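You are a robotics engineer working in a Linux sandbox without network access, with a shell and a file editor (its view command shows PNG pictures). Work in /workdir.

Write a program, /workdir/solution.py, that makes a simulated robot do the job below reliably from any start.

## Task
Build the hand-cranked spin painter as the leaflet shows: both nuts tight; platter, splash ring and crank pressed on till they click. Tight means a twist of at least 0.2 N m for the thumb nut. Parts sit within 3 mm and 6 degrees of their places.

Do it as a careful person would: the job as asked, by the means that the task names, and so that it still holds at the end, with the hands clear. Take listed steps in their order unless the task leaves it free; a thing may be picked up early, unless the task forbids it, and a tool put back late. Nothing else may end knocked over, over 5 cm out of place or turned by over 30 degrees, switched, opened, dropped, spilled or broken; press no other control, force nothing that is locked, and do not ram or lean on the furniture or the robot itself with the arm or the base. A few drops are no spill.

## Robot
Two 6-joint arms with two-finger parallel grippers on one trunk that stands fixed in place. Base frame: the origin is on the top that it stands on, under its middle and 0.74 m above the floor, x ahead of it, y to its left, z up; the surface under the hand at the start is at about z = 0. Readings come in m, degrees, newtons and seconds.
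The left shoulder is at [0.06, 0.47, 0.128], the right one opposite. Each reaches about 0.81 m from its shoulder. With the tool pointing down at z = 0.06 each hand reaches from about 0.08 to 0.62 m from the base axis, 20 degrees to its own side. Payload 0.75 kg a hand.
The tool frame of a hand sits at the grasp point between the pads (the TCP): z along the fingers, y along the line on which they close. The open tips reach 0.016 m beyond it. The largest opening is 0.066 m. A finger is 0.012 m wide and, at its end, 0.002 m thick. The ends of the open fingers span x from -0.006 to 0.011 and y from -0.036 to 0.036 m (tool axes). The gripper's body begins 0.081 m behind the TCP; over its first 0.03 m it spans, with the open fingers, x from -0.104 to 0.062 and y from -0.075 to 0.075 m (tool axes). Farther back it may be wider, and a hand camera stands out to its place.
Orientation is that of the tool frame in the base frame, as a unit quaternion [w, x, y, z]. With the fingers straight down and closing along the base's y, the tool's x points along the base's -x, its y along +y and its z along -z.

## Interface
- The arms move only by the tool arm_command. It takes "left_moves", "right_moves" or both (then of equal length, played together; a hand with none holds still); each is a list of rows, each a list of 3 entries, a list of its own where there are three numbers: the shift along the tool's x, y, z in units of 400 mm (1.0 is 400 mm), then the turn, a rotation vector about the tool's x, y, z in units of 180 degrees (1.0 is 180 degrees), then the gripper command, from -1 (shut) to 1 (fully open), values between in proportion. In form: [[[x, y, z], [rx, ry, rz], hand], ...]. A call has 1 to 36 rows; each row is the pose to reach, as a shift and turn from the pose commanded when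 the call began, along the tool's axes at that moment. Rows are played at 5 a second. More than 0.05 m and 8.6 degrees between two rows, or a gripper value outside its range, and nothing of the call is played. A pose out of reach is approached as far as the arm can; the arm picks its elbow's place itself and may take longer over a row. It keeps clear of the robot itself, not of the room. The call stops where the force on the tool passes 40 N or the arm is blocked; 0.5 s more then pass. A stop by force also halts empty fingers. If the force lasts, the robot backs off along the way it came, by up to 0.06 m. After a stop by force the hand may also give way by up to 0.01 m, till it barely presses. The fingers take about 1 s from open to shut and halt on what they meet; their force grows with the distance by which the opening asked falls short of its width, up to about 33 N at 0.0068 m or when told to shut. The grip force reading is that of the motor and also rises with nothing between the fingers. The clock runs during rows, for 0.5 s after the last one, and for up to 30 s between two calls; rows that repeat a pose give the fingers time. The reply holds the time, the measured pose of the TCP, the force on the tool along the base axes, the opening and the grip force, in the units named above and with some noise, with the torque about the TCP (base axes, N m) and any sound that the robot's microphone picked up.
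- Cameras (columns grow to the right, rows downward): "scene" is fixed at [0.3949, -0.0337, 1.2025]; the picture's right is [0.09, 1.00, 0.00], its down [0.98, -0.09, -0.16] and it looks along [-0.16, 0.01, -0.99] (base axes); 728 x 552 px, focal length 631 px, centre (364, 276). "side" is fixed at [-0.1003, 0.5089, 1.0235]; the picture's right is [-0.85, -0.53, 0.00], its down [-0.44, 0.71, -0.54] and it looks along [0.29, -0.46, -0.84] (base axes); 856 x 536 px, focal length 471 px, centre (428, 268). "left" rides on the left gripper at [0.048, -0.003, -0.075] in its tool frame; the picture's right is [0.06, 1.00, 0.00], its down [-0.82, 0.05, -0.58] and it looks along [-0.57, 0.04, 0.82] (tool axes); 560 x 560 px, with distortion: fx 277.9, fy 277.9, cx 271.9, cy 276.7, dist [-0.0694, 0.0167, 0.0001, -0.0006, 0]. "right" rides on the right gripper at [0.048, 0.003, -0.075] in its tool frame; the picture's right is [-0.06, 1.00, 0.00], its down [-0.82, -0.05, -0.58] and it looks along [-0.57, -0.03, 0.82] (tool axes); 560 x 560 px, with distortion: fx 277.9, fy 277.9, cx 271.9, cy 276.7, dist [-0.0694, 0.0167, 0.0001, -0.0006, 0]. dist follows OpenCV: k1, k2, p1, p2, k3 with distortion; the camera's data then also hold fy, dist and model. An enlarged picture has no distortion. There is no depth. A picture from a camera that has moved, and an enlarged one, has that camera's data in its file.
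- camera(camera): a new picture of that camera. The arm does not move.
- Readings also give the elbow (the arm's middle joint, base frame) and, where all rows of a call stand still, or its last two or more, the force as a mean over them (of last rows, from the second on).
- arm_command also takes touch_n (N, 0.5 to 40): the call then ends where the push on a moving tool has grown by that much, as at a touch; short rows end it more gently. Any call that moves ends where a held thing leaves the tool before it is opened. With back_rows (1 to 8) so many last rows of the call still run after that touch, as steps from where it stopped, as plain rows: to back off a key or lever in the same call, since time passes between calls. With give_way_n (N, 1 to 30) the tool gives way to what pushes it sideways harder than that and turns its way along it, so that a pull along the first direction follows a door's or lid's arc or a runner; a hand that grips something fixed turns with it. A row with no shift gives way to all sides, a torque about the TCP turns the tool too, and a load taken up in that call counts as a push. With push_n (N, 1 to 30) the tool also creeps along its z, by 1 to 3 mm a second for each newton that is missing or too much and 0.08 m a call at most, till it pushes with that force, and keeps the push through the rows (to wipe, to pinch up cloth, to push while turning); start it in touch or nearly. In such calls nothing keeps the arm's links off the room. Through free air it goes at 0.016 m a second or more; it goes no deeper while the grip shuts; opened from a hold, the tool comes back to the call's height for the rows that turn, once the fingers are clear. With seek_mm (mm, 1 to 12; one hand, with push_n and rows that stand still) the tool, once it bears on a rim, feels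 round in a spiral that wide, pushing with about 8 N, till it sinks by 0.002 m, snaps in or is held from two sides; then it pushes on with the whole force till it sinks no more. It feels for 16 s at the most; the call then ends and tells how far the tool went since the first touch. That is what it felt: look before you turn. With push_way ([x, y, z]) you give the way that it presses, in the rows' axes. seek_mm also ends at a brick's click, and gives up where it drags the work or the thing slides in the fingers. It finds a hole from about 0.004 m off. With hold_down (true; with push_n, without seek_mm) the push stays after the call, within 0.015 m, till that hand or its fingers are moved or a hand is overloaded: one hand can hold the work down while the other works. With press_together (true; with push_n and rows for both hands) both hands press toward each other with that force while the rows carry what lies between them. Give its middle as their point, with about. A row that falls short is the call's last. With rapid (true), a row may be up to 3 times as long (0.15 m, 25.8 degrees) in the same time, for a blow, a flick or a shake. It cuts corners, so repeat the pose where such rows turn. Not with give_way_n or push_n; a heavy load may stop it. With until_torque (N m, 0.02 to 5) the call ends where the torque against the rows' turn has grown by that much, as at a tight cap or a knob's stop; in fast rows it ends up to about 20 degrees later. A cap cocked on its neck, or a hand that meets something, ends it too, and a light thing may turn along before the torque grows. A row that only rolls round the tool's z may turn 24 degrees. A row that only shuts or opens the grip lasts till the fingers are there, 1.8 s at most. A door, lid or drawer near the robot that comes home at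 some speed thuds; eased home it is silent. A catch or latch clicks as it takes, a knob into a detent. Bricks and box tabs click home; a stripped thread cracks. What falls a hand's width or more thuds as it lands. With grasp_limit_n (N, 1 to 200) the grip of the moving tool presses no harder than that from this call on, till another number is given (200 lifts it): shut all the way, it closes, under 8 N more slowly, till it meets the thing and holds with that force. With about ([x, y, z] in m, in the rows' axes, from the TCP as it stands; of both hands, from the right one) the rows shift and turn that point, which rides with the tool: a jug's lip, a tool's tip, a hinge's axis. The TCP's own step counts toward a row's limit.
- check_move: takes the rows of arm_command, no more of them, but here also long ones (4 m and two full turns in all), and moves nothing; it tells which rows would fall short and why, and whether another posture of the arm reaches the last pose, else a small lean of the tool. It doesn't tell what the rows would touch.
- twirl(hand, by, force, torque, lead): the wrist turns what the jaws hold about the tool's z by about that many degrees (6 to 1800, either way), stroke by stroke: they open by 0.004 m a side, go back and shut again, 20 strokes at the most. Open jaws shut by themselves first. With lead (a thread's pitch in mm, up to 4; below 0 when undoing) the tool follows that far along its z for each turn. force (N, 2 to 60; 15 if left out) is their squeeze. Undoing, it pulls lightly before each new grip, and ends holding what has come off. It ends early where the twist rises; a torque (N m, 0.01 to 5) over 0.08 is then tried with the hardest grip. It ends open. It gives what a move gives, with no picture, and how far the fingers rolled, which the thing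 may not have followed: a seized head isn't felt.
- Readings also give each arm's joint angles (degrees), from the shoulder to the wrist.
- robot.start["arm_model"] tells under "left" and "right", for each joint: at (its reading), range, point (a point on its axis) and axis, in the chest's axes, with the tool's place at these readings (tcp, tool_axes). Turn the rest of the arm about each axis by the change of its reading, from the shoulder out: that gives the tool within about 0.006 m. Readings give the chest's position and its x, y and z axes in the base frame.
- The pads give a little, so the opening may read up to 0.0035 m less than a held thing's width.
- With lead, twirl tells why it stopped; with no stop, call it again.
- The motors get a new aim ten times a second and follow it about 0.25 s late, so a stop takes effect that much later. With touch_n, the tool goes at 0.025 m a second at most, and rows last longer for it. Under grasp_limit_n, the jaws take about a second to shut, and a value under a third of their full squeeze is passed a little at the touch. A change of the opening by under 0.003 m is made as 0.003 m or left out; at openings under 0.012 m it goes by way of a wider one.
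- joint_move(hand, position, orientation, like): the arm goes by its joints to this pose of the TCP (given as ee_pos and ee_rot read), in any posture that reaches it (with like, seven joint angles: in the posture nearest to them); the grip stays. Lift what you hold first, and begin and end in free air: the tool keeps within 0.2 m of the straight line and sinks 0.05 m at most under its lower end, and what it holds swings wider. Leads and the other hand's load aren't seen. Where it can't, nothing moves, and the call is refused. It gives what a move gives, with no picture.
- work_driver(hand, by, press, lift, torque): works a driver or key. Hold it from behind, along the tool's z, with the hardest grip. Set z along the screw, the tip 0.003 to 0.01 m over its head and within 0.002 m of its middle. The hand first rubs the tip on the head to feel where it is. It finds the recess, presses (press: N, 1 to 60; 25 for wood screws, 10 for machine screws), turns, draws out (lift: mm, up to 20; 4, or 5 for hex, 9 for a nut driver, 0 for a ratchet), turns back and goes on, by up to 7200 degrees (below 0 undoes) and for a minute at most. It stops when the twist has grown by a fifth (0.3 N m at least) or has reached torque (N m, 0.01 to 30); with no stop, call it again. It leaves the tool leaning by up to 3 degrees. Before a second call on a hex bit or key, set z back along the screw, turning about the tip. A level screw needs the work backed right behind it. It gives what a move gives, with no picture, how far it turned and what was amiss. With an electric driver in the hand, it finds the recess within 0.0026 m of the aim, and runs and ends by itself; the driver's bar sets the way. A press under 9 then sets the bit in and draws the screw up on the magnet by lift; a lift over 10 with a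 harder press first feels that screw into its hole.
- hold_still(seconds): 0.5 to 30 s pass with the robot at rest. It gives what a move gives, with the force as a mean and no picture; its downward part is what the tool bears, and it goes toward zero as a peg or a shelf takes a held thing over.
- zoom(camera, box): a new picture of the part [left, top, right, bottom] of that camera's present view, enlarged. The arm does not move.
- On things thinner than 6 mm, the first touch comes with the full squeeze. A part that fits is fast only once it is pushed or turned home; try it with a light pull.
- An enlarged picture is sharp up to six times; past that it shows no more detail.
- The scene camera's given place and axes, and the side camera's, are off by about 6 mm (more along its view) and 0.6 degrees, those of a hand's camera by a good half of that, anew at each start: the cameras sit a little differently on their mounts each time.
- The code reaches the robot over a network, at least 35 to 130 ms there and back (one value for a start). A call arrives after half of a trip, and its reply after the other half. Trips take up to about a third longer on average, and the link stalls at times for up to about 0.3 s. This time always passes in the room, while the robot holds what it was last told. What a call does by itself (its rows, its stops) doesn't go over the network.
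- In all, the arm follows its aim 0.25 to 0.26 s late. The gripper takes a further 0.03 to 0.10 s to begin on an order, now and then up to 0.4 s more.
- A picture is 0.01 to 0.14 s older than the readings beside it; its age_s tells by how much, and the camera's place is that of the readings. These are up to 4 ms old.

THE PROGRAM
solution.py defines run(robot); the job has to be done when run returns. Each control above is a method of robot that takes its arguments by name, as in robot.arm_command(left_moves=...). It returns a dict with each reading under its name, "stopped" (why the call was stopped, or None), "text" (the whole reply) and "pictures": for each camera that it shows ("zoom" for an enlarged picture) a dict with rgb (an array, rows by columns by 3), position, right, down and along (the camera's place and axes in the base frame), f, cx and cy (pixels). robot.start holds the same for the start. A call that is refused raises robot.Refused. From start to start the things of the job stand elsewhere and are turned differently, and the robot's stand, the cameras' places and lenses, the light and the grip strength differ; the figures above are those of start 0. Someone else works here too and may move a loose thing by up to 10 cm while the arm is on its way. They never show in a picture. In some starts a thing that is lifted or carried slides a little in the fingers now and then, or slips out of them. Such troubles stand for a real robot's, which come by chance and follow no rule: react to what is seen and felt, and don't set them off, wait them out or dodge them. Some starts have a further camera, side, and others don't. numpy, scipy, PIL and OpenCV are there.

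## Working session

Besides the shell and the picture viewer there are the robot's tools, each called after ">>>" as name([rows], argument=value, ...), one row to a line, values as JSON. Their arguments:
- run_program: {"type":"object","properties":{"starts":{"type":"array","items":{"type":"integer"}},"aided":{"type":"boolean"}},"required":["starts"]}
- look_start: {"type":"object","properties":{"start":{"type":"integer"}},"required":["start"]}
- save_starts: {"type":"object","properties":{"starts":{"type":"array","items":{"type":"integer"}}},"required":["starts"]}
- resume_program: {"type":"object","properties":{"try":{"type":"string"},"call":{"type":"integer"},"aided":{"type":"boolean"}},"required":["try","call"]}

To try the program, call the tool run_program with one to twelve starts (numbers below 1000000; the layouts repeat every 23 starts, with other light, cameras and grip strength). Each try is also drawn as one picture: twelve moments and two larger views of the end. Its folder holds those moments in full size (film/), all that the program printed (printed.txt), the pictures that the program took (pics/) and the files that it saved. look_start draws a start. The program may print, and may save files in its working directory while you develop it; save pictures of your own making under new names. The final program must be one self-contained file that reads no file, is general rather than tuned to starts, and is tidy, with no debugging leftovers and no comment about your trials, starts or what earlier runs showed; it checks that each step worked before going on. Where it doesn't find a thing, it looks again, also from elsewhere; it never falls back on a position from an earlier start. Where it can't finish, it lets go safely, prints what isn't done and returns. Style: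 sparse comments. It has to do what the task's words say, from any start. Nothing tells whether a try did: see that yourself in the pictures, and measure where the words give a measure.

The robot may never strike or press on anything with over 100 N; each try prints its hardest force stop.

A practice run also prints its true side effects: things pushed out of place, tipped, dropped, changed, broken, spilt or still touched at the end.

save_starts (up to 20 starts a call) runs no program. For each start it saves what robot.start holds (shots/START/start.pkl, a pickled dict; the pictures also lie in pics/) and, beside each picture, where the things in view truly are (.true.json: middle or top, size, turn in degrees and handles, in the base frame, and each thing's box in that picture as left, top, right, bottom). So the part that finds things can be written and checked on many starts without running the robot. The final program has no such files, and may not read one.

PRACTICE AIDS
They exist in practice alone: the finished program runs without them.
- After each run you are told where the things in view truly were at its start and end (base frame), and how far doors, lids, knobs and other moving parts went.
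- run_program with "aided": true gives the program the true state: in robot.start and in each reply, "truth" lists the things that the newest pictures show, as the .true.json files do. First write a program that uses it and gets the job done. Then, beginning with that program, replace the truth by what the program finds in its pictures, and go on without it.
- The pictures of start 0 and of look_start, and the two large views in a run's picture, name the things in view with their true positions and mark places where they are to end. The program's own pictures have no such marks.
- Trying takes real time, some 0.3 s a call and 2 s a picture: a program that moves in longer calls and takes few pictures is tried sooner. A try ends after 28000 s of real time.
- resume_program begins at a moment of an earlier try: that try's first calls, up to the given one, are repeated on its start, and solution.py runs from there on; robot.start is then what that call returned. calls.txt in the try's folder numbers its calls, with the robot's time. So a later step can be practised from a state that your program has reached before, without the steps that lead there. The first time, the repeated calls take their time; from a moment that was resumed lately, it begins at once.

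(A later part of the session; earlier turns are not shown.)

```bash
cd /workdir; cat src/a_core.py src/b_arm.py
```

```text
"""Builds the spin painter in the order of its leaflet.

The arms and cameras are first calibrated on the table's texture. Each part is
then found by fitting its shape to pictures, measured again in the hand, fitted,
and checked before the next one is fetched. Units: metres and radians.
"""
import collections
import contextlib
import copy
import functools
import itertools

import cv2
import numpy as np
from numpy.linalg import inv
from scipy.sparse.csgraph import dijkstra
from scipy.spatial import ConvexHull
from scipy.spatial.transform import Rotation

MM = 1e-3
DEG = np.pi / 180
UP = np.array([0.0, 0.0, 1.0])


class Failed(Exception):
    """A step did not work."""


# ---------------------------------------------------------------- geometry

def shift(x=0.0, y=0.0, z=0.0):
    T = np.eye(4)
    T[:3, 3] = x, y, z
    return T


def turn(axis, angle):
    """Rotation about axis 0, 1 or 2; a stack of them for an array of angles."""
    T = np.zeros(np.shape(angle) + (4, 4))
    i, j = (axis + 1) % 3, (axis + 2) % 3
    T[..., 3, 3] = T[..., axis, axis] = 1
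    T[..., i, i] = T[..., j, j] = np.cos(angle)
    T[..., j, i] = np.sin(angle)
    T[..., i, j] = -np.sin(angle)
    return T


def frame(R, p):
    T = np.eye(4)
    T[:3, :3], T[:3, 3] = R, p
    return T


def twist(v):
    return frame(cv2.Rodrigues(np.array(v[3:6], float))[0], v[:3])


def rotvec(T):
    return Rotation.from_matrix(T[:3, :3]).as_rotvec()


def difference(goal, T):
    """Shift and turn from a pose to a goal, in the base's axes."""
    return np.r_[goal[:3, 3] - T[:3, 3], rotvec(goal @ inv(T))]


def apply(T, points):
    return np.asarray(points) @ T[:3, :3].T + T[:3, 3]


def flat(x, y, z=0.0, yaw=0.0):
    return shift(x, y, z) @ turn(2, yaw)


def yaw_of(T):
    return np.arctan2(T[1, 0], T[0, 0])


def wrap(angle, period=2 * np.pi):
    return (angle + period / 2) % period - period / 2


def norm(v):
    return np.linalg.norm(v, axis=-1)


def unit(v):
    return v / np.maximum(norm(v), 1e-12)[..., None]


def tool_pose(p, yaw, pitch=0.0):
    """Fingers down, camera looking towards yaw, fingers leaning that way by pitch."""
    return flat(*p, yaw) @ turn(1, np.pi - pitch)


class Picture:
    """A picture with its lens and the camera's pose."""

    def __init__(self, data, source):
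        self.source, self.rgb = source, data["rgb"]
        self.f, self.centre = data["f"], np.array([data["cx"], data["cy"]]) - 0.5
        self.dist = np.array(data.get("dist", np.zeros(5)), float)
        self.size = np.array(self.rgb.shape[1::-1])
        axes = np.array([data["right"], data["down"], data["along"]]).T
        self.given = frame(Rotation.from_matrix(axes).as_matrix(), data["position"])
        self.T, self.joints, self.table, self.masks = self.given, None, None, []

    def tones(self):
        return cv2.GaussianBlur(np.log(self.rgb.astype(np.float32) + 20), (0, 0), 0.7)

    @property
    def blinds(self):
        """The robot's own pieces that stand in the view."""
        return placed(self.masks, self.T)

    @property
    def eye(self):
        return self.T[:3, 3]

    def project(self, points):
        Y = (points - self.eye) @ self.T[:3, :3]
        x, y = np.moveaxis(Y[..., :2] / np.maximum(Y[..., 2:], 1e-3), -1, 0)
        k1, k2, p1, p2 = self.dist[:4]
        r = np.minimum(x * x + y * y, 3)
        g = 1 + k1 * r + k2 * r * r
        return self.centre + self.f * np.stack([x * g + 2 * p1 * x * y + p2 * (r + 2 * x * x),
                                                y * g + 2 * p2 * x * y + p1 * (r + 2 * y * y)], -1)

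    def rays(self, uv):
        """Directions, in the camera's frame, of these pixels."""
        n = (np.reshape(uv, (-1, 1, 2)) - self.centre) / self.f
        n = cv2.undistortPointsIter(n, np.eye(3), self.dist, None, None, (3, 20, 1e-9))
        return np.c_[n[:, 0], np.ones(len(n))]

    def ground(self, uv, z=0.0):
        return on_plane(self.T, self.rays(uv), z)

    def inside(self, uv, margin=3):
        return np.all((uv > margin) & (uv < self.size - 1 - margin), -1)


def on_plane(T, rays, z=0.0):
    d = rays @ T[:3, :3].T
    return T[:3, 3] + d * ((z - T[2, 3]) / np.minimum(d[:, 2], -1e-3))[:, None]


def sample(image, uv):
    grid = np.reshape(uv, (len(uv), -1, 2)).astype(np.float32)
    out = cv2.remap(image, grid, None, cv2.INTER_LINEAR, borderMode=cv2.BORDER_REPLICATE)
    return out.reshape(np.shape(uv)[:-1] + image.shape[2:])


# ---------------------------------------------------------------- arms

PINCH = shift(3.5 * MM, 0, 16.5 * MM)
FINGER = [Convex([(-2, -0.5, 18), (10, -0.5, 19), (-2, 2.5, 17), (10, 2.5, 18),
                  (-23, 7, -55), (28, 7, -55), (-23, 33, -55), (28, 33, -55)]),
          box((-23, 6, -90), (34, 45, -50))]
HAND = [box((-36, -76, -150), (36, 76, -80)), box((-115, -30, -170), (64, 30, -80)),
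        box((30, -22, -90), (64, 22, -70)), Round(45, -240, -140)]
UPPER_ARM, FOREARM = box((-15, -50, 0), (60, 50, 300)), Round(38, -40, 300)


def fingers(width):
    """Both fingers, in the tool's frame."""
    one = placed(FINGER, shift(y=width / 2))
    return one + placed(one, np.diag([1.0, -1.0, 1.0, 1.0]))


def reachable(q):
    return np.isfinite(q).all()


class Arm:
    """One arm. Joint vectors are as the motors read them; poses are the true ones."""

    UPPER, FORE, HAND = np.array([0.0595, 0.0, 0.3]), 0.3, 0.1997
    OPEN = 0.066
    LOW = np.array([-170, -95, 8, -170, 15, -168]) * DEG
    HIGH = np.array([170, 66, 170, 170, 120, 168]) * DEG
    STIFFNESS = np.array([55, 265, 240, 65, 70, 10])
    PROBES = np.r_[np.zeros((1, 6)), 1e-5 * np.eye(6)]
    CUBE = np.array(list(itertools.product(np.linspace(-1, 1, 9), repeat=3)))

    def __init__(self, robot, side):
        self.robot, self.side = robot, side
        model = robot.start["arm_model"][side]
        self.shoulder = np.round(np.add(model["point"][1], robot.start["chest position"]), 3)
        s = np.sign(model["axis"][0][2])
        self.signs = np.array([s, 1, 1, s, 1, s])
        self.error, self.sounds = np.zeros(20), []
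        self.read(robot.start)
        self.aim, self.grip, self.adrift = self.q.copy(), 1.0, True
        self.slack = np.zeros(6)
        self.lens = Picture(robot.start["pictures"][side], side)
        self.mount = inv(self.chain(self.q)[-1]) @ self.lens.given

    def chain(self, q):
        """Frames of shoulder, elbow, wrist and tool."""
        q = np.asarray(q)
        shoulder = shift(*self.shoulder) @ turn(2, q[..., 0]) @ turn(1, q[..., 1])
        elbow = shoulder @ shift(*self.UPPER) @ turn(1, q[..., 2])
        wrist = elbow @ shift(z=self.FORE) @ turn(2, q[..., 3]) @ turn(1, q[..., 4])
        return shoulder, elbow, wrist, wrist @ turn(2, q[..., 5]) @ shift(z=self.HAND)

    def solve(self, T):
        """Joints of the ideal arm for poses; not a number where there are none."""
        w = T[..., :3, 3] - self.HAND * T[..., :3, 2] - self.shoulder
        a, d = norm(self.UPPER), norm(w)
        d = np.where((d > 0.05) & (d < a + self.FORE), d, np.nan)
        bend = np.arctan2(self.UPPER[0], self.UPPER[2])
        q1 = np.arctan2(w[..., 1], w[..., 0])
        q2 = np.arccos(w[..., 2] / d) - np.arccos((a * a + d * d - self.FORE ** 2) / (2 * a * d)) - bend
        q3 = np.arccos((d * d - a * a - self.FORE ** 2) / (2 * a * self.FORE)) + bend
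        R = turn(1, -q2 - q3) @ turn(2, -q1) @ T
        return np.stack([q1, q2, q3, np.arctan2(R[..., 1, 2], R[..., 0, 2]),
                         np.arccos(R[..., 2, 2].clip(-1, 1)), np.arctan2(R[..., 2, 1], -R[..., 2, 0])], -1)

    @staticmethod
    def levers(q):
        """How gravity bears on shoulder, elbow and wrist."""
        hand = np.sin(q[..., 1] + q[..., 2] + q[..., 4])
        fore = np.sin(q[..., 1] + q[..., 2]) + hand / 3
        return np.stack([0 * hand, 1.5 * np.sin(q[..., 1] + 0.2) + fore, fore, 0 * hand, hand, 0 * hand], -1)

    def bias(self, q, error=None):
        """What the joints truly stand at beyond their readings: offsets and sag."""
        e = self.error if error is None else error
        return e[:6] + self.levers(q) * (0, e[12], e[13], 0, e[14], 0)

    def friction(self, q):
        """How far an aim must lead its joint before that moves."""
        return np.array([0.3, 0.12 + 0.2 * self.levers(q)[1], 0.55, 0.15, 0.15, 0.2]) * DEG

    def lead(self, q, way):
        return q + np.sign(way) * self.friction(q) - self.levers(q) * (0, 0.6, 0.5, 0, 0.5, 0) * DEG

    def stand(self, error=None):
        """How the arm's foot sits differently from its model."""
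        e = self.error if error is None else error
        return shift(*self.shoulder) @ twist([*e[15:], 0]) @ shift(*-self.shoulder)

    def tool(self, q=None, error=None):
        q = self.q if q is None else q
        return self.stand(error) @ self.chain(q + self.bias(q, error))[-1]

    def camera(self, q=None, error=None):
        e = self.error if error is None else error
        return self.tool(q, e) @ twist(e[6:12]) @ self.mount

    def joints(self, T):
        """Readings at which the tool truly has these poses; not a number where it cannot."""
        q = self.solve(inv(self.stand()) @ T)
        q = q - self.bias(q - self.error[:6])
        return np.where(self.allows(q)[..., None], q, np.nan)

    def allows(self, q):
        return np.all((q > self.LOW) & (q < self.HIGH), -1)

    def read(self, reply):
        self.reply = reply
        w, x, y, z = reply[self.side + "_ee_rot"]
        T = frame(Rotation.from_quat([x, y, z, w]).as_matrix(), reply[self.side + "_ee_pos"])
        q = np.delete(reply[self.side + "_joint angles"], 2) * self.signs * DEG
        F = self.chain(q + self.PROBES)[-1]
        J = (F[1:, :3, 3] - F[0, :3, 3]).T / 1e-5
        # The place is read more finely than the angles, so it corrects them.
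        self.q = q + J.T @ np.linalg.solve(J @ J.T + 0.01 * np.eye(3), T[:3, 3] - F[0, :3, 3])
        self.width = reply[self.side + "_grip_width"]
        self.force = np.array(reply.get(self.side + "_mean force", reply[self.side + "_force"]))
        self.sounds += [reply["heard"]] if "heard" in reply else []
        self.twist = -T[:3, 2] @ reply[self.side + "_ft_torque"]
        return reply

    def play(self, path, grip=None, **options):
        """Sends the motors' aims through these joint vectors, one a row."""
        if not reachable(path):
            raise Failed("a pose is out of reach")
        self.grip = self.grip if grip is None else grip
        aim, q = self.aim, self.q
        for k in range(0, len(path), 36):
            rows = [[(D[:3, 3] / 0.4).tolist(), (rotvec(D) / np.pi).tolist(), float(self.grip)]
                    for D in inv(self.chain(self.aim)[-1]) @ self.chain(path[k:k + 36])[-1]]
            reply = self.read(self.robot.arm_command(**{self.side + "_moves": rows}, **options))
            self.aim = np.array(path[k:k + 36][-1])
            if reply["stopped"]:
                self.aim, self.adrift = self.q.copy(), True
                break
        band, moved = self.friction(self.q), self.q - q
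        self.slack = np.where(abs(moved) > 0.15 * DEG, np.sign(moved) * band,
                              np.clip(self.slack + self.aim - aim - moved, -band, band))
        return reply

    def rows(self, waypoints, last, step=0.035, angle=7.5 * DEG):
        """Joint vectors from `last` through the waypoints, a row apart."""
        path = []
        for q in waypoints:
            F = self.chain(np.linspace(last, q, 9))[-1]
            metres = 8 * norm(np.diff(F[:, :3, 3], axis=0)).max()
            turned = 8 * max(norm(rotvec(inv(a) @ b)) for a, b in zip(F, F[1:]))
            n = int(np.ceil(max(metres / step, turned / angle, 1e-6)))
            path += list(np.linspace(last, q, n + 1)[1:])
            last = q
        return path

    def anchor(self):
        """Makes the aim known again after a call was cut short."""
        if self.adrift:
            self.aim, self.adrift = self.lead(self.q, 0), False
            T = self.chain(self.aim)[-1]
            self.read(self.robot.joint_move(hand=self.side, position=T[:3, 3].tolist(),
                                            orientation=np.roll(Rotation.from_matrix(T[:3, :3]).as_quat(), 1).tolist()))

    def travel(self, waypoints, grip=None):
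        self.anchor()
        aims, way = [], np.zeros(6)
        for last, q in zip([self.q, *waypoints], waypoints):
            way = np.where(abs(q - last) > 0.05 * DEG, q - last, way)
            aims.append(self.lead(q, way))
        return self.play(self.rows(aims, self.aim), grip)

    def rates(self, at):
        """How a frame on the tool moves with the joints, and the joints with a pure shift of the aim."""
        true, ideal = (np.array([difference(T, F[0]) for T in F[1:]]).T / 1e-5
                       for F in (self.tool(self.q + self.PROBES) @ at, self.chain(self.q + self.PROBES)[-1]))
        return true, np.linalg.inv(ideal)[:, :3]

    def shifted(self, shifts):
        """Aims that keep the present one's orientation, which the robot follows only in coarse steps."""
        return self.solve(np.array([shift(*d) for d in shifts]) @ self.chain(self.aim)[-1])

    def glide(self, goal, at):
        """Brings a frame that rides with the tool to a point, allowing for the slack of each joint."""
        J, per_shift = self.rates(at)
        best = wanted = goal - (self.tool() @ at)[:3, 3]
        band = self.friction(self.q)
        for span in (9 * MM, 2 * MM, 0.5 * MM):
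            shifts = best + span * self.CUBE
            pull = self.slack + shifts @ per_shift.T
            misses = (pull - pull.clip(-band, band)) @ J[:3].T - wanted
            best = shifts[(norm(misses * (1, 1, 0.4)) ** 2 + (shifts - wanted) ** 2 @ (0.008, 0.008, 0.001)).argmin()]
        self.play(self.shifted(np.linspace(0, best, 2 + int(norm(best) / 0.012))[1:]))

    def relax(self):
        """Stops pushing on whatever the tool has met."""
        self.anchor()
        self.play(np.linspace(self.aim, self.lead(self.q, 0), 5)[1:])

    def roll(self, to, step, **options):
        """Turns the last joint alone, by a step a row."""
        rows = 2 + int(abs(to - self.aim[5]) / step)
        return self.play(np.linspace(self.aim, [*self.aim[:5], to], rows)[1:], **options)

    def bear(self, q, at, force):
        """Aims at which the joints stand at q while a frame on the tool pushes with this force."""
        give = self.rates(at)[0][:3].T @ force / self.STIFFNESS
        return self.lead(q, np.where(abs(give) > 0.1 * DEG, give, 0)) + give

    def opening(self, width):
        return float(np.clip(2 * width / self.OPEN - 1, -1, 1))

    def solids(self):
        shoulder, elbow, _, tool = self.stand() @ np.array(self.chain(self.q + self.bias(self.q)))
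        return [UPPER_ARM.moved(shoulder), FOREARM.moved(elbow), *placed(HAND + fingers(self.width), tool)]

    def look(self, box=None):
        if box is None:
            data = self.robot.camera(camera=self.side)["pictures"][self.side]
        else:
            data = self.robot.zoom(camera=self.side, box=[int(b) for b in box])["pictures"]["zoom"]
        picture = Picture(data, self.side)
        picture.joints = self.solve(picture.given @ inv(self.mount))
        picture.masks = placed(fingers(self.width), inv(twist(self.error[6:12]) @ self.mount))
        picture.T = self.camera(picture.joints)
        return picture
```

```bash
cd /workdir; cat src/i_hands.py src/j_build.py
```

```text
# ---------------------------------------------------------------- handling parts

def equivalent(kind, goal, T):
    """The pose nearest to T in which a part looks as it does at the goal."""
    D = inv(goal) @ T
    angle = np.arctan2(D[1, 0] - D[0, 1], D[0, 0] + D[1, 1])
    return goal @ turn(2, angle - wrap(angle, kind.period) if kind.period else angle)


def excess(kind, T, goal):
    """How far the highest point of a part at T stands over where it would at the goal."""
    return (apply(T, kind.hull) - apply(equivalent(kind, goal, T), kind.hull))[:, 2].max()


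class Handling(Survey):
    """Takes parts, carries them and lets them go."""

    def __init__(self, robot):
        super().__init__(robot)
        self.held = self.hold = self.grip = self.pinch = None

    @property
    def carried(self):
        """The pose of the part in the hand."""
        return self.active.tool() @ self.hold

    def close_up(self, kind, T, margin):
        points = apply(T, kind.hull)
        middle = (points.min(0) + points.max(0)) / 2
        return self.hand_view(self.active, middle, norm(points - middle).max() + margin)

    def inspect(self, part):
        """Measures a loose part from close by; one that isn't there is forgotten."""
        kind, others = part.kind, self.room.solids(part)
        picture = self.close_up(kind, part.T, 12 * MM)
        T, edges, colour = judge(kind, part.T, picture, 8 * MM, others)
        dbg('inspect', kind.name, pose(T), '%.2f %.2f' % (edges, colour))
        if edges < 0.42 or colour < 0.2:
            self.room.parts.remove(part)
            raise Failed(f"the {kind.name} was not where it had been seen")
        part.T, part.score = equivalent(kind, T, part.T), max(part.score, 1.0)

    def approach(self, point, at, within=0.6 * MM):
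        """Lowers a frame on the tool to a point in ever shorter steps, on a slant that turns no joint back."""
        arm, outward = self.active, unit((point - self.active.shoulder) * (1, 1, 0))
        for attempt in range(3):
            slant = 0.15 * outward - 0.1 * np.sign(arm.slack[0]) * np.cross(UP, outward)
            if attempt:
                arm.glide(point + 12 * MM * (UP + slant), at)
            for _ in range(14):
                height = (arm.tool() @ at)[2, 3] - point[2]
                if height > 3.5 * MM and arm.force[2] > 9:
                    raise Failed("the hand met something on its way down")
                if height < 0.8 * MM or arm.force[2] > 9:
                    break
                height = max(0.0, height - np.clip(0.4 * height, 2.2 * MM, 20 * MM))
                arm.glide(point + height * UP + min(height, 15 * MM) * slant, at)
                dbg('   approach', ((arm.tool() @ at)[:3, 3] - point) / MM, arm.force)
            if norm((arm.tool() @ at)[:2, 3] - point[:2]) < within:
                break

    def lower(self, point, step, force=4.0):
        """Lowers the held part to a point, or until it bears on something."""
        arm, free = self.active, np.clip(self.active.force[2], -1, 2)
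        for _ in range(int(abs(self.carried[2, 3] - point[2]) / step) + 5):
            height = self.carried[2, 3] - point[2]
            if height < 0.6 * MM or arm.force[2] > free + force:
                break
            arm.glide(point + max(0.0, height - step) * UP, self.hold)
            dbg('   lower', (self.carried[:3, 3] - point) / MM, arm.force)

    def lift(self, height):
        arm = self.active
        top = (arm.tool() @ PINCH)[:3, 3] + height * UP
        if arm.force[2] > 5 or arm.adrift:
            arm.relax()
        arm.glide(top, PINCH)

    def take(self, plan):
        arm, part = plan.arm, plan.part
        kind, G = part.kind, inv(part.T) @ plan.pick.tool
        rise = pick_rise(kind, part.T, G)
        self.go(arm, plan.pick.hover, plan.grip.opening)
        self.inspect(part)
        if norm(difference(part.T @ G, arm.tool())[3:]) > 2 * DEG:
            self.go(arm, arm.joints(shift(z=rise) @ part.T @ G))
        self.approach((part.T @ G @ PINCH)[:3, 3], PINCH, 1.5 * MM)
        arm.play([arm.aim] * 3, -1.0, grasp_limit_n=plan.grip.force)
        dbg('grasp width', arm.width, plan.grip.width, arm.reply[arm.side + '_grasp_force'])
        if not plan.grip.fits(arm.width):
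            arm.play([arm.aim] * 2, arm.opening(min(arm.width + 12 * MM, Arm.OPEN)))
            raise Failed(f"the fingers missed the {kind.name}")
        self.room.parts.remove(part)
        self.held, self.grip, self.hold = part, plan.grip, inv(arm.tool()) @ part.T
        self.pinch = (G @ PINCH)[:3, 3]
        self.hold[1, 3] -= apply(self.hold, self.pinch)[1]
        self.lift(max(rise, self.room.rise(part, part.T)))
        self.feel()

    def feel(self):
        """Measures how the part lies in the fingers."""
        arm, kind = self.active, self.held.kind
        if not self.grip.fits(arm.width):
            raise Failed(f"the {kind.name} has left the fingers")
        picture = self.close_up(kind, self.carried, 8 * MM)
        tool, fits = arm.tool(picture.joints), []
        pivot = frame(tool[:3, :3], apply(tool @ self.hold, self.pinch))
        spin = 3 * DEG * (kind.period > 0)
        for slide, swing in ((2 * MM, 3 * DEG), (5 * MM, 8 * DEG), (10 * MM, 20 * DEG)):
            spread = [slide, 2 * MM, slide, 3 * DEG, swing, spin]
            fits.append(match(kind.solids, tool @ self.hold, picture, spread, pivot))
            if fits[-1][1] > 0.6:
                break
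        T, score = max(fits, key=lambda fit: fit[1] - 0.1 * (fit is not fits[0]))
        dbg('feel', kind.name, six(difference(inv(tool) @ T, self.hold)), '%.2f' % score, 'width', arm.width)
        if score < 0.35:
            raise Failed(f"the {kind.name} is not seen in the fingers")
        self.hold = inv(tool) @ T

    def carry(self, goal, tool, rise, within):
        """Brings the held part over a pose, with the tool about as planned. Returns that pose."""
        arm, kind = self.active, self.held.kind
        for k in range(4):
            goal = equivalent(kind, goal, tool @ self.hold)
            off = difference(shift(z=rise) @ goal, self.carried)
            dbg('   carry', six(off))
            if k and norm(off[3:]) < within:
                break
            self.go(arm, arm.joints(shift(z=rise) @ goal @ inv(self.hold)), load=placed(kind.solids, self.hold))
            self.feel()
        return goal

    def release(self, T, rise):
        arm, part = self.active, self.held
        arm.play([arm.aim] * 2, arm.opening(self.grip.opening))
        part.T, self.held = T, None
        self.room.parts.append(part)
        self.lift(rise)

    def set_down(self, goal, tool):
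        goal = self.carry(goal, tool, HOVER, 2 * DEG)
        self.approach(goal[:3, 3] + 3 * MM * UP, self.hold, 3 * MM)
        self.lower(goal[:3, 3] - MM * UP, 2.5 * MM, 2.5)
        goal[:2, 3] = self.carried[:2, 3]
        self.release(goal, pick_rise(self.held.kind, goal, inv(self.hold)))

    def free_hand(self):
        """Lifts the hand clear, and puts what it still holds back where it was, or on a free spot."""
        arm, part, room = self.active, self.held, self.room
        if part and arm.width < 0.8 * MM:
            part = self.held = None
        if not part:
            return self.lift(HOVER) if arm and arm.tool()[2, 3] < 0.15 else None
        self.lift(room.rise(part, self.carried))
        with contextlib.suppress(Failed):
            self.feel()
        spots = [flat(*spot, 0.0, yaw_of(self.carried)) for spot in free_spots(room, [arm], part)]
        for T in [part.T] * bool(part.T[2, 3] < 0.015) + spots:
            options = stances(arm, T, part.kind.period, inv(self.hold), HOVER, 62 * DEG)
            if stance := best_stance(room, arm, options, self.grip.opening, room.obstacles(), 60):
                return self.set_down(T, stance.tool)
        raise Failed(f"there is no place to put the {part.kind.name} down")


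# ---------------------------------------------------------------- building

class Workshop(Handling):
    """Fits the parts one by one."""

    ATTEMPTS = 7

    def part(self, kind):
        return max((part for part in self.room.parts if part.kind is kind), key=lambda part: (part.fitted, part.score))

    @property
    def work(self):
        return [part for part in self.room.parts if part.fitted]

    def work_solids(self):
        return placed([solid for part in self.work for solid in part.solids], inv(self.part(BASE).T))

    def move_work(self, T):
        """Notes that the base, with all that is on it, stands at this pose."""
        D = T @ inv(self.part(BASE).T)
        for part in self.work:
            part.T = D @ part.T

    def goal(self, seat):
        base, host = self.part(BASE), self.part(seat.host)
        T = base.T @ seat.at
        T[:2, 3] = (host.T @ seat.at if seat.host in (BASE, BRIDGE) else host.T)[:2, 3]
        if seat.kind is CANVAS:
            T[:3, :3] = host.T[:3, :3]
        if seat.kind in MESHES:
            other = self.part(MESHES[seat.kind])
            phase = wrap(yaw_of(other.T) - yaw_of(base.T), other.kind.period) / other.kind.period
            T = T @ turn(2, np.pi + (0.5 - phase) * seat.kind.period)
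        return T

    def find_work(self):
        """Looks for the base far and wide, with the fixed camera."""
        base, solids = self.part(BASE), self.work_solids()
        uv = self.fixed["scene"].project(base.T[:3, 3])
        low = np.clip(uv - 160, 0, self.fixed["scene"].size - 320)
        picture = self.fixed_view("scene", (*low, *(low + 320)))
        starts = [search(solids, base.T @ turn(2, yaw), picture, shift(*base.T[:3, 3]), np.array([0.12, 0.12, 0, 0, 0, 0]))[0]
                  for yaw in np.arange(-40, 41, 5) * DEG]
        fits = [match(solids, T, picture, [8 * MM, 8 * MM, 0, 0, 0, 4 * DEG]) for T in [base.T, *starts]]
        T, score = max(fits, key=lambda fit: fit[1] - 0.05 * (fit is not fits[0]))
        dbg('find_work', six(difference(T, base.T)), '%.2f %.2f' % (score, fits[0][1]))
        if score > 0.4:
            self.move_work(T)

    def track(self, seat):
        """Measures where the work stands now, for it slides easily."""
        picture, fits = self.hand_view(self.active), []
        for reach, swing in ((6 * MM, 1.5 * DEG), (25 * MM, 6 * DEG)):
            fits.append(match(self.work_solids(), self.part(BASE).T, picture, [reach, reach, 0, 0, 0, swing],
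                              shift(*self.goal(seat)[:3, 3]), self.room.solids(*self.work)))
            if fits[-1][1] > 0.55:
                break
        T, score = max(fits, key=lambda fit: fit[1])
        if score < 0.4:
            raise Failed("the base was not where it had been seen")
        self.move_work(T)

    def sight(self, seat):
        """Measures the pin or rim that takes this seat's part."""
        self.track(seat)
        if seat.kind is BRIDGE:
            return
        host, board = self.part(seat.host), seat.host in (BASE, BRIDGE)
        mouth = self.goal(seat)[:3, 3] + seat.depth * UP
        pegs = [solid for solid in host.kind.solids[board:] if norm((host.T @ solid.at)[:2, 3] - mouth[:2]) < 3 * MM]
        picture = self.hand_view(self.active, mouth, 20 * MM + host.kind.radius * (seat.host in (PLATTER, TUB)))
        swing = 0 if board else min(host.kind.period / 2, 45 * DEG if seat.kind is CANVAS else 4 * DEG)
        T, score = match(pegs, host.T, picture, [2.5 * MM, 2.5 * MM, 0, 0, 0, swing], others=self.room.solids(host))
        dbg('sight', six(difference(T, host.T)), '%.2f' % score)
        if score < 0.35:
            raise Failed(f"the place of the {seat.kind.name} is not seen")
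        if seat.host is BASE:
            self.move_work(T)
        else:
            host.T = T
        if seat.kind in MESHES:
            other = self.part(MESHES[seat.kind])
            other.T = match(other.kind.solids, other.T, self.close_up(other.kind, other.T, 5 * MM),
                            [MM, MM, 0, 0, 0, other.kind.period / 2], others=self.room.solids(other))[0]

    def wiggle(self, radius):
        """Moves the held part round a small circle, rocking it about its axis and bearing down lightly."""
        arm, kind, middle = self.active, self.held.kind, shift(*self.carried[:3, 3])
        sway = (kind.period > 0 and kind is not NUT) / kind.radius
        steps = [(x, y, 0, 0, 0, (x + y) * sway * 0.7) for x, y in [*circle(radius, 8), (0, 0)]]
        q = arm.joints(np.array([nudge(middle, step) @ arm.tool() for step in steps]))
        arm.play(arm.bear(arm.q, self.hold, -3 * UP) + q - q[-1])

    def sink(self, goal, height, step):
        """Lowers the held part to a height over its seat, wiggling it where it catches."""
        for radius in np.array([0, 1.5, 2.5, 3.5]) * MM:
            if radius:
                self.wiggle(radius)
                dbg('wiggled', six(difference(self.carried, goal)), self.active.force)
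            self.lower(goal[:3, 3] + height * UP, step)
            self.feel()
            dbg('sunk', '%.1f' % (height / MM), six(difference(self.carried, goal)), '%.1f' % (excess(self.held.kind, self.carried, goal) / MM - height / MM), self.active.force)
            if excess(self.held.kind, self.carried, goal) < height + 2.8 * MM:
                return
        raise Failed(f"the {self.held.kind.name} does not go down")

    def insert(self, seat, goal):
        entry = max(seat.depth - 5 * MM, MM)
        self.approach(goal[:3, 3] + (seat.depth + 2 * MM) * UP, self.hold)
        self.sink(goal, entry, 2.5 * MM)
        goal[:2, 3] = self.carried[:2, 3]
        if seat.kind is not NUT and entry > 1.5 * MM:
            self.sink(goal, MM + max(0.0, 2 * MM - self.grip.place[2]), 5 * MM)

    def regrip(self, nut):
        """Opens, turns the hand back as far as it goes and takes the nut again."""
        arm, hub = self.active, shift(MM, 0, PINCH[2, 3])
        arm.play([arm.aim], arm.opening(GRIPS[NUT][0].opening))
        arm.anchor()
        arm.roll(-140 * DEG, 22 * DEG)
        T, score = match(NUT.solids, nut.T, self.close_up(NUT, nut.T, 6 * MM), [3 * MM, 3 * MM, 3 * MM, 0, 0, 15 * DEG])
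        dbg('nut', pose(T), '%.2f' % score, 'hub', (arm.tool() @ hub)[:3, 3] / MM, arm.twist, 'J6', arm.q[5] / DEG)
        if score < 0.4:
            raise Failed("the thumb nut is not seen on its post")
        nut.T, point = T, np.r_[T[:2, 3], 66 * MM]
        if np.any(abs((arm.tool() @ hub)[:3, 3] - point) > np.array([1.2, 1.2, 2]) * MM):
            arm.glide(point + 8 * MM * UP, hub)
            self.approach(point, hub, MM)
        arm.play([arm.aim] * 3, -1.0, grasp_limit_n=200)
        dbg('  gripped', (arm.tool() @ hub)[:3, 3] / MM, arm.width, arm.twist, arm.force)
        if not GRIPS[NUT][0].fits(arm.width):
            raise Failed("the fingers missed the thumb nut")

    def tighten(self):
        """Turns on, a little at a time, and returns the greatest twist that the nut bore."""
        arm, twists = self.active, [0.0]
        while len(twists) < 11 and np.mean(twists[-2:]) < 0.33 and arm.aim[5] < 160 * DEG:
            arm.roll(arm.aim[5] + 4 * DEG, 22 * DEG)
            twists.append(arm.twist)
        arm.roll(arm.q[5], 22 * DEG)
        dbg('tighten', np.array(twists), arm.width)
        return np.convolve(twists, (0.5, 0.5)).max()

    def screw(self, seat, nut):
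        """Runs the nut down its post stroke by stroke, and tightens it."""
        arm, borne = self.active, []
        for _ in range(16):
            self.regrip(nut)
            start = arm.q[5]
            stopped = not borne and arm.roll(155 * DEG, 12 * DEG, until_torque=0.12)["stopped"]
            dbg('stroke', (arm.q[5] - start) / DEG, arm.twist, arm.force, arm.width, stopped)
            nut.T = shift(z=-1.25 * MM * (arm.q[5] - start) / (2 * np.pi)) @ nut.T
            if stopped:
                borne = [0.0]
            elif borne:
                borne.append(self.tighten())
                if max(borne) > (0.33 if len(borne) < 4 else 0.27):
                    return
                if borne[-1] < 0.15:
                    borne = []
        raise Failed("the thumb nut does not get tight")

    def press(self, goal):
        """Pushes the held part down ever harder until it clicks."""
        arm, R = self.active, (goal @ inv(self.hold))[:3, :3]
        arm.sounds.clear()
        for force in (6, 10, 14, 18, 22, 26, 30, 34, 37):
            q = arm.joints(frame(R, self.carried[:3, 3] - R @ self.hold[:3, 3]))
            reply = arm.play(np.linspace(arm.aim, arm.bear(q, PINCH, -force * UP), 4)[1:])
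            dbg('   press', force, six(difference(self.carried, goal)), arm.force)
            if reply["stopped"] or arm.sounds:
                break
        arm.relax()
        dbg('   relieved', six(difference(self.carried, goal)), arm.force)
        return bool(arm.sounds)

    def check(self, seat, part):
        """Makes sure that a part sits on its seat; if it doesn't, it counts as loose again."""
        kind = part.kind
        self.track(seat)
        goal = equivalent(kind, self.goal(seat), part.T)
        tilt = 3 * DEG * (kind.radius > 0.035)
        T, score = match(kind.solids, goal, self.close_up(kind, goal, 10 * MM),
                         [MM, MM, 6 * MM, tilt, tilt, min(kind.period / 2, 15 * DEG)], others=self.room.solids(part))
        dbg('check', kind.name, six(difference(T, goal)), '%.2f' % score, 'excess %.1f' % (excess(kind, T, goal) / MM))
        part.T = flat(*T[:2, 3], goal[2, 3], yaw_of(T))
        part.fitted = True

    def plan(self, seat):
        """The next carry: straight to the seat, or by way of a free spot where that spares an awkward reach."""
        room, arms, goal = self.room, self.arms.values(), self.goal(seat)
        fitted = sum(part.kind is seat.kind for part in self.work)
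        self.search({seat.kind: fitted + 1})
        loose = [part for part in room.parts if part.kind is seat.kind and not part.fitted]
        loose = sorted(loose, key=lambda part: -part.score)[:KIT[seat.kind] - fitted]
        loose = [part for part in loose if part.score > SURE] or loose
        plans = [plan for part in loose if (plan := plan_carry(room, arms, part, part.T, goal, seat))]
        best = min(plans, key=lambda plan: plan.cost, default=None)
        bound = best.cost - (25 if seat.kind in (WASHER, BRIDGE) else 4) if best else 60
        if bound > 0:
            best = next(filter(None, (plan_relay(room, arms, part, goal, seat, bound) for part in loose)), best)
        if best is None:
            raise Failed(f"no hand can bring the {seat.kind.name}" if loose else f"the {seat.kind.name} is not found")
        dbg('plan', seat.kind.name, pose(best.part.T), 'direct' if best.seat else 'relay ' + pose(best.goal), best.arm.side, '%.1f %.1f %.1f' % (best.cost, best.pick.cost, best.place.cost), (best.arm.joints(best.pick.tool) / DEG).round(), (best.arm.joints(best.place.tool) / DEG).round())
        room.tried += [best.pick.tool, best.place.tool]
        return best

    def fit(self, seat):
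        for _ in range(3):
            if (plan := self.plan(seat)).seat:
                break
            self.take(plan)
            self.set_down(plan.goal, plan.place.tool)
        else:
            raise Failed(f"the {seat.kind.name} cannot be brought into reach")
        part = plan.part
        self.go(plan.arm, plan.place.hover, plan.grip.opening)
        self.sight(seat)
        self.take(plan)
        rise = self.room.rise(part, self.goal(seat))
        goal = self.carry(self.goal(seat), plan.place.tool, rise, (0.6 if part.kind.radius > 0.06 else 1.2) * DEG)
        self.insert(seat, goal)
        if part.kind in PRESSED and not self.press(goal):
            dbg('NO CLICK')
        if part.kind is NUT:
            part.T, self.held = flat(*self.carried[:3, 3], yaw_of(self.carried)), None
            self.room.parts.append(part)
            self.screw(seat, part)
            self.held = self.room.parts.pop()
        self.release(goal, rise)
        self.check(seat, part)

    def regroup(self, seat):
        """After a step has failed: frees the hand, steps back and takes stock again."""
        self.free_hand()
        self.park()
        self.find_work()
        for part in self.room.parts:
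            part.score *= 1.0 if part.fitted else 0.85
        self.take_stock(self.overview(), [*{later.kind for later in SEATS[SEATS.index(seat):]}, WASHER_REST])

    def persist(self, seat):
        self.room.tried = []
        for attempt in range(self.ATTEMPTS):
            try:
                if attempt:
                    self.regroup(seat)
                return self.fit(seat)
            except (Failed, self.robot.Refused) as trouble:
                dbg('TROUBLE', trouble)
                print(f"{seat.kind.name}: {trouble}")
        raise Failed(f"the {seat.kind.name} could not be fitted")
```

```bash
cd /workdir; cat src/e_kinds.py src/g_room.py
```

```text
# ---------------------------------------------------------------- the kit

SMALL, MEDIUM, LARGE, POST = -58.8, -13.5, 66.8, 145.0


def lying(height, slope=0.0, side=1):
    return shift(z=height * MM) @ turn(1, slope * DEG) @ turn(0, side * np.pi / 2)


def inverted(height):
    return shift(z=height * MM) @ turn(0, np.pi)


class Kind:
    """A sort of part: z up from its underside, x along it. It looks alike every `period` degrees."""

    def __init__(self, name, paints, solids, period=0, rests=(), coloured=None):
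        self.name, self.paints, self.solids, self.period = name, paints.split(), solids, period * DEG
        self.coloured = solids[:coloured]
        points = hull(self.coloured)
        self.coloured_hull = points[ConvexHull(points).vertices]
        self.rests = list(rests) or [np.eye(4)]
        self.hull = hull(solids)
        self.height, self.radius = self.hull[:, 2].max(), norm(self.hull[:, :2]).max()


def gear(count, *steps):
    heights = [10] + [top for _, top in steps]
    return [Round(1.25 * count + 2.3, 0, 10, count=count)] + [
        Round(radius, low, top, bevel=1) for (radius, top), low in zip(steps, heights)]


BASE = Kind("base", "brown", [Block((-165, -62.3, 0), (165, 62.3, 16.5))]
            + [Round(3, 18, 47, bevel=1, x=x) for x in (SMALL, MEDIUM, LARGE)]
            + [Round(4, 18, 76, bevel=1, x=x) for x in (-POST, POST)], 360, coloured=1)
COLLAR = Kind("axle collar", "white", [Round(10, 0, 8, bore=3.35)])
SMALL_GEAR = Kind("small gear", "blue", gear(12, (9.95, 26), (5.9, 50), (4, 60)), 30)
MEDIUM_GEAR = Kind("medium gear", "red", gear(24, (10, 26)), 15)
LARGE_GEAR = Kind("large gear", "yellow", gear(40, (12, 26), (7, 40), (4, 52)), 9)
SPACER = Kind("long spacer", "black", [Round(11, 0, 35, bore=4.45)])
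BRIDGE = Kind("bridge plate", "white", [Block((-163, -24, 0), (163, 24, 8), [(-POST, 4.7), (POST, 4.7), (LARGE, 7.7)]),
                                        Round(12, 8, 17, bore=6.6, x=SMALL)], 360, [shift(z=12 * MM), np.eye(4)], 1)
WASHER = Kind("washer", "white", [Round(12, 0, 2, bore=4.35)], 0, [shift(z=13 * MM)])
NUT = Kind("thumb nut", "brass", [Round(13.1, 2.8, 13.3).showing(
    (polygon(13, 12, 15), 4.3), (polygon(13, 12, 15), 13.3), (circle(4.3), 13.3))], 30)
TUB = Kind("splash tub", "pink", [Round(62, 0, 56, bore=58.85), Round(58.85, 0, 4, bore=15), Round(15.7, 4, 11, bore=12.55)])
PLATTER = Kind("platter", "black sheen", [
    Round(39.4, 12, 14.8).showing((polygon(39.4, 20), 14.5), (polygon(38.4, 20), 15.8)),
    Block((-16.4, -16.4, 15.8), (16.4, 16.4, 25)).showing(
        (polygon(16.4, 4, 45), 15.8), (polygon(16.4, 4, 45), 25), (polygon(15.3, 4, 45), 26.7))], 90)
CANVAS = Kind("small blank canvas", "cream", [Block((-24.9, -24.9, 0), (24.9, 24.9, 17.4))], 90)
RING = Kind("splash ring", "white", [
    Round(66.1, 0, 9.2, bore=46.2).showing((circle(66.1), 9.2), (circle(46.2), 6.2)),
    Round(49.4, 9.2, 22.4, bore=46.2).showing((circle(49.4), 22.4), (circle(46.2), 22.4))])
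CRANK = Kind("crank", "green", [Round(12, 0, 14, bore=4.15), Block((10, -6.3, 0), (45.8, 6.3, 7)),
                                Round(8, 7, 33.4, bevel=1.8, x=38)], 360,
             [lying(12, 6), lying(12, 6, -1), np.eye(4)], 2)
WASHER_REST = Kind("washer rest", "brown", [Block((-45, -16, 0), (45, 16, 5))]
                   + [Block((x - 5, -16, 5), (x + 5, 16, 13)) for x in (-26, 26)], 180)
BRIDGE_REST = Kind("bridge rest", "brown", [Block((-94, -8, 0), (94, 8, 4))]
                   + [Block((x - 6, -22, 0), (x + 6, 22, 12)) for x in (-100, 100)], 180)
LEAFLET = placed([Block((0, -210, 0), (0.5, 210, 305))], turn(1, 30 * DEG))


class Grip:
    """Where the fingertips pinch a part (mm), and the part's width there."""

    def __init__(self, width, z, x=0.0, y=0.0, yaws=(0, 180), force=20):
        self.width, self.place, self.yaws, self.force = width * MM, np.array([x, y, z]) * MM, yaws, force
        self.opening = min(self.width + 12 * MM, Arm.OPEN)

    def fits(self, width):
        return max(self.width - 4.5 * MM, 0.8 * MM) < width < self.width + 3 * MM

    def tools(self):
        """Poses of the tool in the part's frame."""
        return [tool_pose(self.place + 5 * MM * abs(np.sin(pitch)) * UP, yaw * DEG, pitch) @ inv(PINCH)
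                for yaw in self.yaws for pitch in np.arange(-60, 61, 10) * DEG]


GRIPS = {
    COLLAR: [Grip(20, 2.8, yaws=[0])],
    SMALL_GEAR: [Grip(19.9, 15, yaws=[0, 15])],
    MEDIUM_GEAR: [Grip(20, 14, yaws=[0], force=30)],
    LARGE_GEAR: [Grip(24, 14, yaws=[0], force=30)],
    SPACER: [Grip(22, 20, yaws=[0])],
    BRIDGE: [Grip(48, 1.5, force=200)],
    WASHER: [Grip(24, -2.5, yaws=[0], force=12)],
    NUT: [Grip(26, 2.5, x=-3.5, yaws=[0])],
    TUB: [Grip(31.4, 5.5, yaws=[0], force=200)],
    PLATTER: [Grip(33.4, 17.5, yaws=[0], force=200)],
    CANVAS: [Grip(49.8, 5, yaws=[0], force=12)],
    RING: [Grip(3.2, 11, y=47.8, force=200)],
    CRANK: [Grip(24, 5, force=200), Grip(16, 22, x=38, yaws=[90, -90], force=200)],
}


class Seat:
    """A part's place on the base (mm): where it ends, at what height it meets its host, how far the hand may lean."""

    def __init__(self, kind, x, z, mouth, host=BASE, lean=62, yaw=0, period=None):
        self.kind, self.host, self.depth, self.lean = kind, host, (mouth - z) * MM, lean * DEG
        self.at, self.period = flat(x * MM, 0, z * MM, yaw * DEG), period * DEG if period else kind.period


SEATS = [*(Seat(COLLAR, x, 18, 47) for x in (SMALL, MEDIUM, LARGE)),
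         Seat(SMALL_GEAR, SMALL, 26, 47), Seat(MEDIUM_GEAR, MEDIUM, 26, 47), Seat(LARGE_GEAR, LARGE, 26, 47),
         *(Seat(SPACER, x, 18, 76) for x in (-POST, POST)),
         Seat(BRIDGE, 0, 53, 77),
         *(Seat(WASHER, x, 61, 76) for x in (-POST, POST)),
         *(Seat(NUT, x, 63, 76, lean=5) for x in (-POST, POST)),
         Seat(TUB, SMALL, 61, 70, BRIDGE), Seat(PLATTER, SMALL, 75.7, 86, SMALL_GEAR, lean=15),
         Seat(CANVAS, SMALL, 91, 102.5, PLATTER), Seat(RING, SMALL, 111, 117, TUB, lean=15, yaw=90, period=180),
         Seat(CRANK, LARGE, 66, 78, LARGE_GEAR, lean=15)]
KIT = collections.Counter([BASE, *(seat.kind for seat in SEATS)])
STACKS = [{WASHER, WASHER_REST}, {BRIDGE, BRIDGE_REST}]
MESHES = {MEDIUM_GEAR: SMALL_GEAR, LARGE_GEAR: MEDIUM_GEAR}
PRESSED = {PLATTER, RING, CRANK}


# ---------------------------------------------------------------- room and routes

class Part:
    def __init__(self, kind, T, score=1.0):
        self.kind, self.T, self.score, self.fitted = kind, T, score, False

    @property
    def solids(self):
        return placed(self.kind.solids, self.T)

    @property
    def footprint(self):
        return footprint(apply(self.T, self.kind.hull))


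def footprint(points):
    return cv2.convexHull((points[:, :2] / MM).astype(np.float32))


def overlap(a, b):
    return cv2.intersectConvexConvex(a, b)[0] / min(cv2.contourArea(a), cv2.contourArea(b))


class Room:
    """What stands on the table, and ways for an arm to get past it."""

    SHEET = np.mgrid[0:1, -0.21:0.211:0.015, 0:0.31:0.015].reshape(3, -1).T
    TENT = np.r_[apply(turn(1, 30 * DEG), SHEET), apply(shift(0.305) @ turn(1, -30 * DEG), SHEET)]
    CRUISE = 0.085

    def __init__(self, arms):
        self.parts, self.leaflet, self.spread = [], None, [0.0]
        self.tried, self.shunned = [], []
        feet = [shift(*arm.shoulder[:2]) for arm in arms]
        self.feet = [[Round(50, 0, 70)], *([Round(118, 0, 15).moved(T)] for T in feet)]
        pole = Round(28, 0, 450).moved(shift(z=0.08) @ turn(1, -20 * DEG))
        self.body = hull([*sum(self.feet, []), pole, *(Round(70, 15, 110).moved(T) for T in feet)])
        self.dice = np.random.default_rng(0)

    def solids(self, *skip):
        return [solid for part in self.parts if part not in skip for solid in part.solids]

    def taken(self):
        """Footprints of the robot and the leaflet."""
        return [footprint(hull(foot)) for foot in self.feet] + [footprint(apply(self.leaflet, self.TENT))]

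    def rise(self, part, T):
        """How far over a pose a part has to be to be clear of what stands in or under it."""
        points = hull(self.solids(part))
        inside = box(*np.array([part.kind.hull.min(0) - UP, part.kind.hull.max(0) + UP]) / MM).moved(T).distance(points) < 0
        return HOVER + max(0.0, points[inside, 2].max(initial=0) - T[2, 3]) * upright(T)

    def obstacles(self, *skip):
        """Points, each with the distance to keep from it."""
        groups = [(self.body, 5 * MM)] + [(apply(part.T, part.kind.hull), 0) for part in self.parts if part not in skip]
        if self.leaflet is not None:
            groups.append((apply(self.leaflet, self.TENT), 14 * MM))
        return np.concatenate([np.c_[points, np.full(len(points), pad)] for points, pad in groups])

    def clearance(self, arm, q, width, obstacles, load=()):
        """The least room, up to 3 cm, round arm, hand and load; the table is not counted."""
        shoulder, elbow, _, tool = arm.stand() @ np.array(arm.chain(q + arm.bias(q)))
        hand = placed([*HAND, *fingers(width), *load], tool)
        near = obstacles[norm(obstacles[:, :3] - tool[:3, 3]) < 0.26]
        high = obstacles[obstacles[:, 2] > 0.15]
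        gaps = [(solid.distance(near[:, :3]) - near[:, 3]).min(initial=0.03) for solid in hand]
        gaps.append((FOREARM.moved(elbow).distance(high[:, :3]) - high[:, 3]).min(initial=0.03))
        # Walls may stand close beyond the shoulder, the outermost part and the leaflet.
        side, corners = np.sign(arm.shoulder[1]), hull(hand[:len(HAND)])
        outermost = max(side * arm.shoulder[1] - 0.02, *(side * y for y in self.spread))
        walls = [outermost + 0.11 - (side * corners[:, 1]).max(),
                 max(0.112, outermost + 0.13 - side * arm.shoulder[1])
                 - (side * (apply(shoulder, UPPER_ARM.hull) - arm.shoulder)[:, 1]).max()]
        if self.leaflet is not None:
            walls.append(self.leaflet[0, 3] + 0.25 - corners[:, 0].max())
        return min(*gaps, max(min(walls), 4 * min(walls)), corners[:, 2].min() - 0.01)

    @staticmethod
    def via(arm, q, height, radius):
        """Joints for the tool raised to a height and, as asked or as needed, drawn in towards the shoulder."""
        T = arm.tool(q)
        T[2, 3] = max(T[2, 3], height)
        out = (T[:3, 3] - arm.shoulder) * (1, 1, 0)
        pulls = (norm(out) - radius if radius else 0) + np.arange(0, 0.3, 0.01)
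        options = arm.joints(np.array([shift(*-pull * unit(out)) for pull in pulls]) @ T)
        return options[np.isfinite(options[:, 0]).argmax()]

    def route(self, arm, goal, width, load=()):
        """Waypoints from where the arm is to some joints: up, across at cruising height and down, or round about."""
        obstacles, ends = self.obstacles(), np.array([arm.q, goal])
        tools, hand = arm.tool(ends), hull([*fingers(width), *load])
        at_ends = np.array([self.clearance(arm, q, width, obstacles, load) for q in ends])
        lows = np.array([apply(T, hand)[:, 2].min() for T in tools])

        def spare(q):
            T = arm.tool(q)
            away = T[:3, 3] - tools[:, :3, 3]
            over = apply(T, hand)[:, 2].min() - min(self.CRUISE, *(lows + 2 * (norm(away[:, :2]) - 0.025).clip(0)))
            wanted = min(18 * MM, *(at_ends - 2 * MM + 0.15 * norm(away)))
            return over + 8 * MM if over < -8 * MM else self.clearance(arm, q, width, obstacles, load) - wanted

        heights = self.CRUISE + (tools[:, 2, 3] - lows).max() + np.array([0, 0.035, 0.07, 0.11, 0.16])
        usual = [self.via(arm, q, *way) for q in ends for way in itertools.product(heights, (None, 0.45, 0.33))]
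        for count, allowance in ((0, 0), (60, 0), (200, -4 * MM)):
            others = ends + self.dice.normal(size=(count, 2, 6)) * (9, 10, 13, 0, 12, 30) * DEG
            stops = [q for q in [*usual, *others.reshape(-1, 6)] if arm.allows(q) and spare(q) >= allowance]
            way = shortest_way(arm, np.array([*ends, *stops]), lambda q: spare(q) >= allowance)
            if way is not None:
                return way
        raise Failed("there is no clear way for the arm")


def shortest_way(arm, stops, free):
    """The shortest chain of stops from the first to the second along which all joints are free, or None."""
    tips = arm.tool(stops)[:, :3, 3]
    lengths = norm(tips - tips[:, None]) + 0.08 * abs(stops - stops[:, None]).max(-1) + 0.02
    clear = functools.cache(lambda a, b: all(map(free, arm.rows([stops[b]], stops[a], 0.02))))
    for _ in range(300):
        before, chain = dijkstra(lengths, indices=0, return_predecessors=True)[1], [1]
        if before[1] < 0:
            return None
        while chain[0]:
            chain.insert(0, before[chain[0]])
        legs = [sorted(leg) for leg in zip(chain, chain[1:])]
        a, b = next((leg for leg in legs if not clear(*leg)), (0, 0))
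        if a == b:
            return list(stops[chain[1:]])
        lengths[a, b] = lengths[b, a] = 0
    return None


Stance = collections.namedtuple("Stance", "cost tool hover")
Plan = collections.namedtuple("Plan", "cost part goal seat arm grip pick place")
HOVER = 0.022
SURE = 0.75


def stances(arm, T, period, G, rise, lean):
    """The ways to have the tool at G on a part at T, cheapest first, with the joints that hover over each."""
    tools = T @ turn(2, np.arange(0, 2 * np.pi - 1e-3, period or 15 * DEG)) @ G
    q, hover = arm.joints(tools), arm.joints(shift(z=rise) @ tools)
    leans = np.arccos(np.clip(-tools[:, 2, 2], -1, 1))
    costs = (leans / (15 * DEG)) ** 2 + ((50 - hover[:, 2] / DEG).clip(0) / 14) ** 2 + (q[:, 5] / (130 * DEG)) ** 4
    usable = np.isfinite(costs) & (hover[:, 2] > 22 * DEG) & (leans < lean) & (abs(tools[:, 2, 1]) < 0.13)
    return sorted((Stance(*s) for s in zip(costs[usable], tools[usable], hover[usable])), key=lambda s: s.cost)


def best_stance(room, arm, options, width, obstacles, bound):
    best = Stance(bound, None, None)
    for stance in options:
        if stance.cost >= best.cost:
            break
        gap = min(room.clearance(arm, q, width, obstacles) for q in (arm.joints(stance.tool), stance.hover))
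        tried = sum(norm(difference(stance.tool, T) * (20, 20, 20, 1, 1, 0.5)) < 0.15 for T in room.tried)
        cost = stance.cost + (max(0.0, 10 * MM - gap) / (5 * MM)) ** 2 + 2 * tried ** 2
        if gap > 1.5 * MM and cost < best.cost and hull(placed(fingers(width)[::2], stance.tool))[:, 2].min() > -2.5 * MM:
            best = stance._replace(cost=cost)
    return best if best.tool is not None else None


def pick_rise(kind, T, G):
    """How far over its grip the hand waits and looks."""
    return HOVER + max(0.0, apply(T, kind.hull)[:, 2].max() - (T @ G @ PINCH)[2, 3])


def plan_carry(room, arms, part, start, goal, seat=None, bound=40.0):
    """The cheapest arm, grip and stances for carrying a part to its seat or to another pose, or None."""
    kind, obstacles, choices, best = part.kind, room.obstacles(part), [], None
    period, lean = (seat.period, seat.lean) if seat else (kind.period, 62 * DEG)
    rise = room.rise(part, goal) if seat else HOVER
    for arm, grip in itertools.product(arms, GRIPS[kind][:1] if seat else GRIPS[kind]):
        for G in grip.tools():
            picks = stances(arm, start, kind.period, G, pick_rise(kind, start, G), 62 * DEG)
            places = stances(arm, goal, period, G, rise, lean) if picks else None
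            if places:
                choices.append((picks[0].cost + places[0].cost, arm, grip, picks, places))
    for least, arm, grip, picks, places in sorted(choices, key=lambda choice: choice[0]):
        if least >= bound:
            break
        pick = best_stance(room, arm, picks, grip.opening, obstacles, bound - places[0].cost)
        place = pick and best_stance(room, arm, places, grip.opening, obstacles, bound - pick.cost)
        if place:
            bound = pick.cost + place.cost
            best = Plan(bound, part, goal, seat, arm, grip, pick, place)
    return best


def free_spots(room, arms, part):
    """Some places on the table with room for a part, in easy reach of one arm or of both."""
    spots = np.mgrid[0.08:room.leaflet[0, 3]:0.015, -0.33:0.331:0.015].reshape(2, -1).T
    outlines = room.taken() + [other.footprint for other in room.parts if other is not part]
    gaps = np.array([min(-cv2.pointPolygonTest(outline, tuple(spot / MM), True) for outline in outlines)
                     for spot in spots]) * MM - part.kind.radius
    spots, crowded = spots[gaps > 0.015], ((0.05 - gaps[gaps > 0.015]).clip(0) / 0.02) ** 2
    reach = np.array([((norm(spots - arm.shoulder[:2]) - 0.38) / 0.1) ** 2 for arm in arms])
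    chosen = []
    for costs in (*reach, reach.sum(0)):
        few = []
        for spot in spots[np.argsort(costs + crowded)]:
            if len(few) < 3 and all(norm(spot - other) > 0.06 for other in few + room.shunned):
                few.append(spot)
        chosen += few
    return chosen


def plan_relay(room, arms, part, goal, seat, bound):
    """A first carry to a free spot, from which a second one gets the part to its seat; or None."""
    best = None
    yaws = np.arange(0, 360, 45) * DEG if part.kind.period > np.pi else [yaw_of(goal)]
    for spot, yaw in itertools.product(free_spots(room, arms, part), yaws):
        T = flat(*spot, 0.0, yaw)
        second = plan_carry(room, arms, part, T, goal, seat, bound)
        first = second and plan_carry(room, arms, part, part.T, T, None, bound - second.cost)
        if first:
            best = first._replace(cost=first.cost + second.cost)
            bound = best.cost - 0.5
    return best
```

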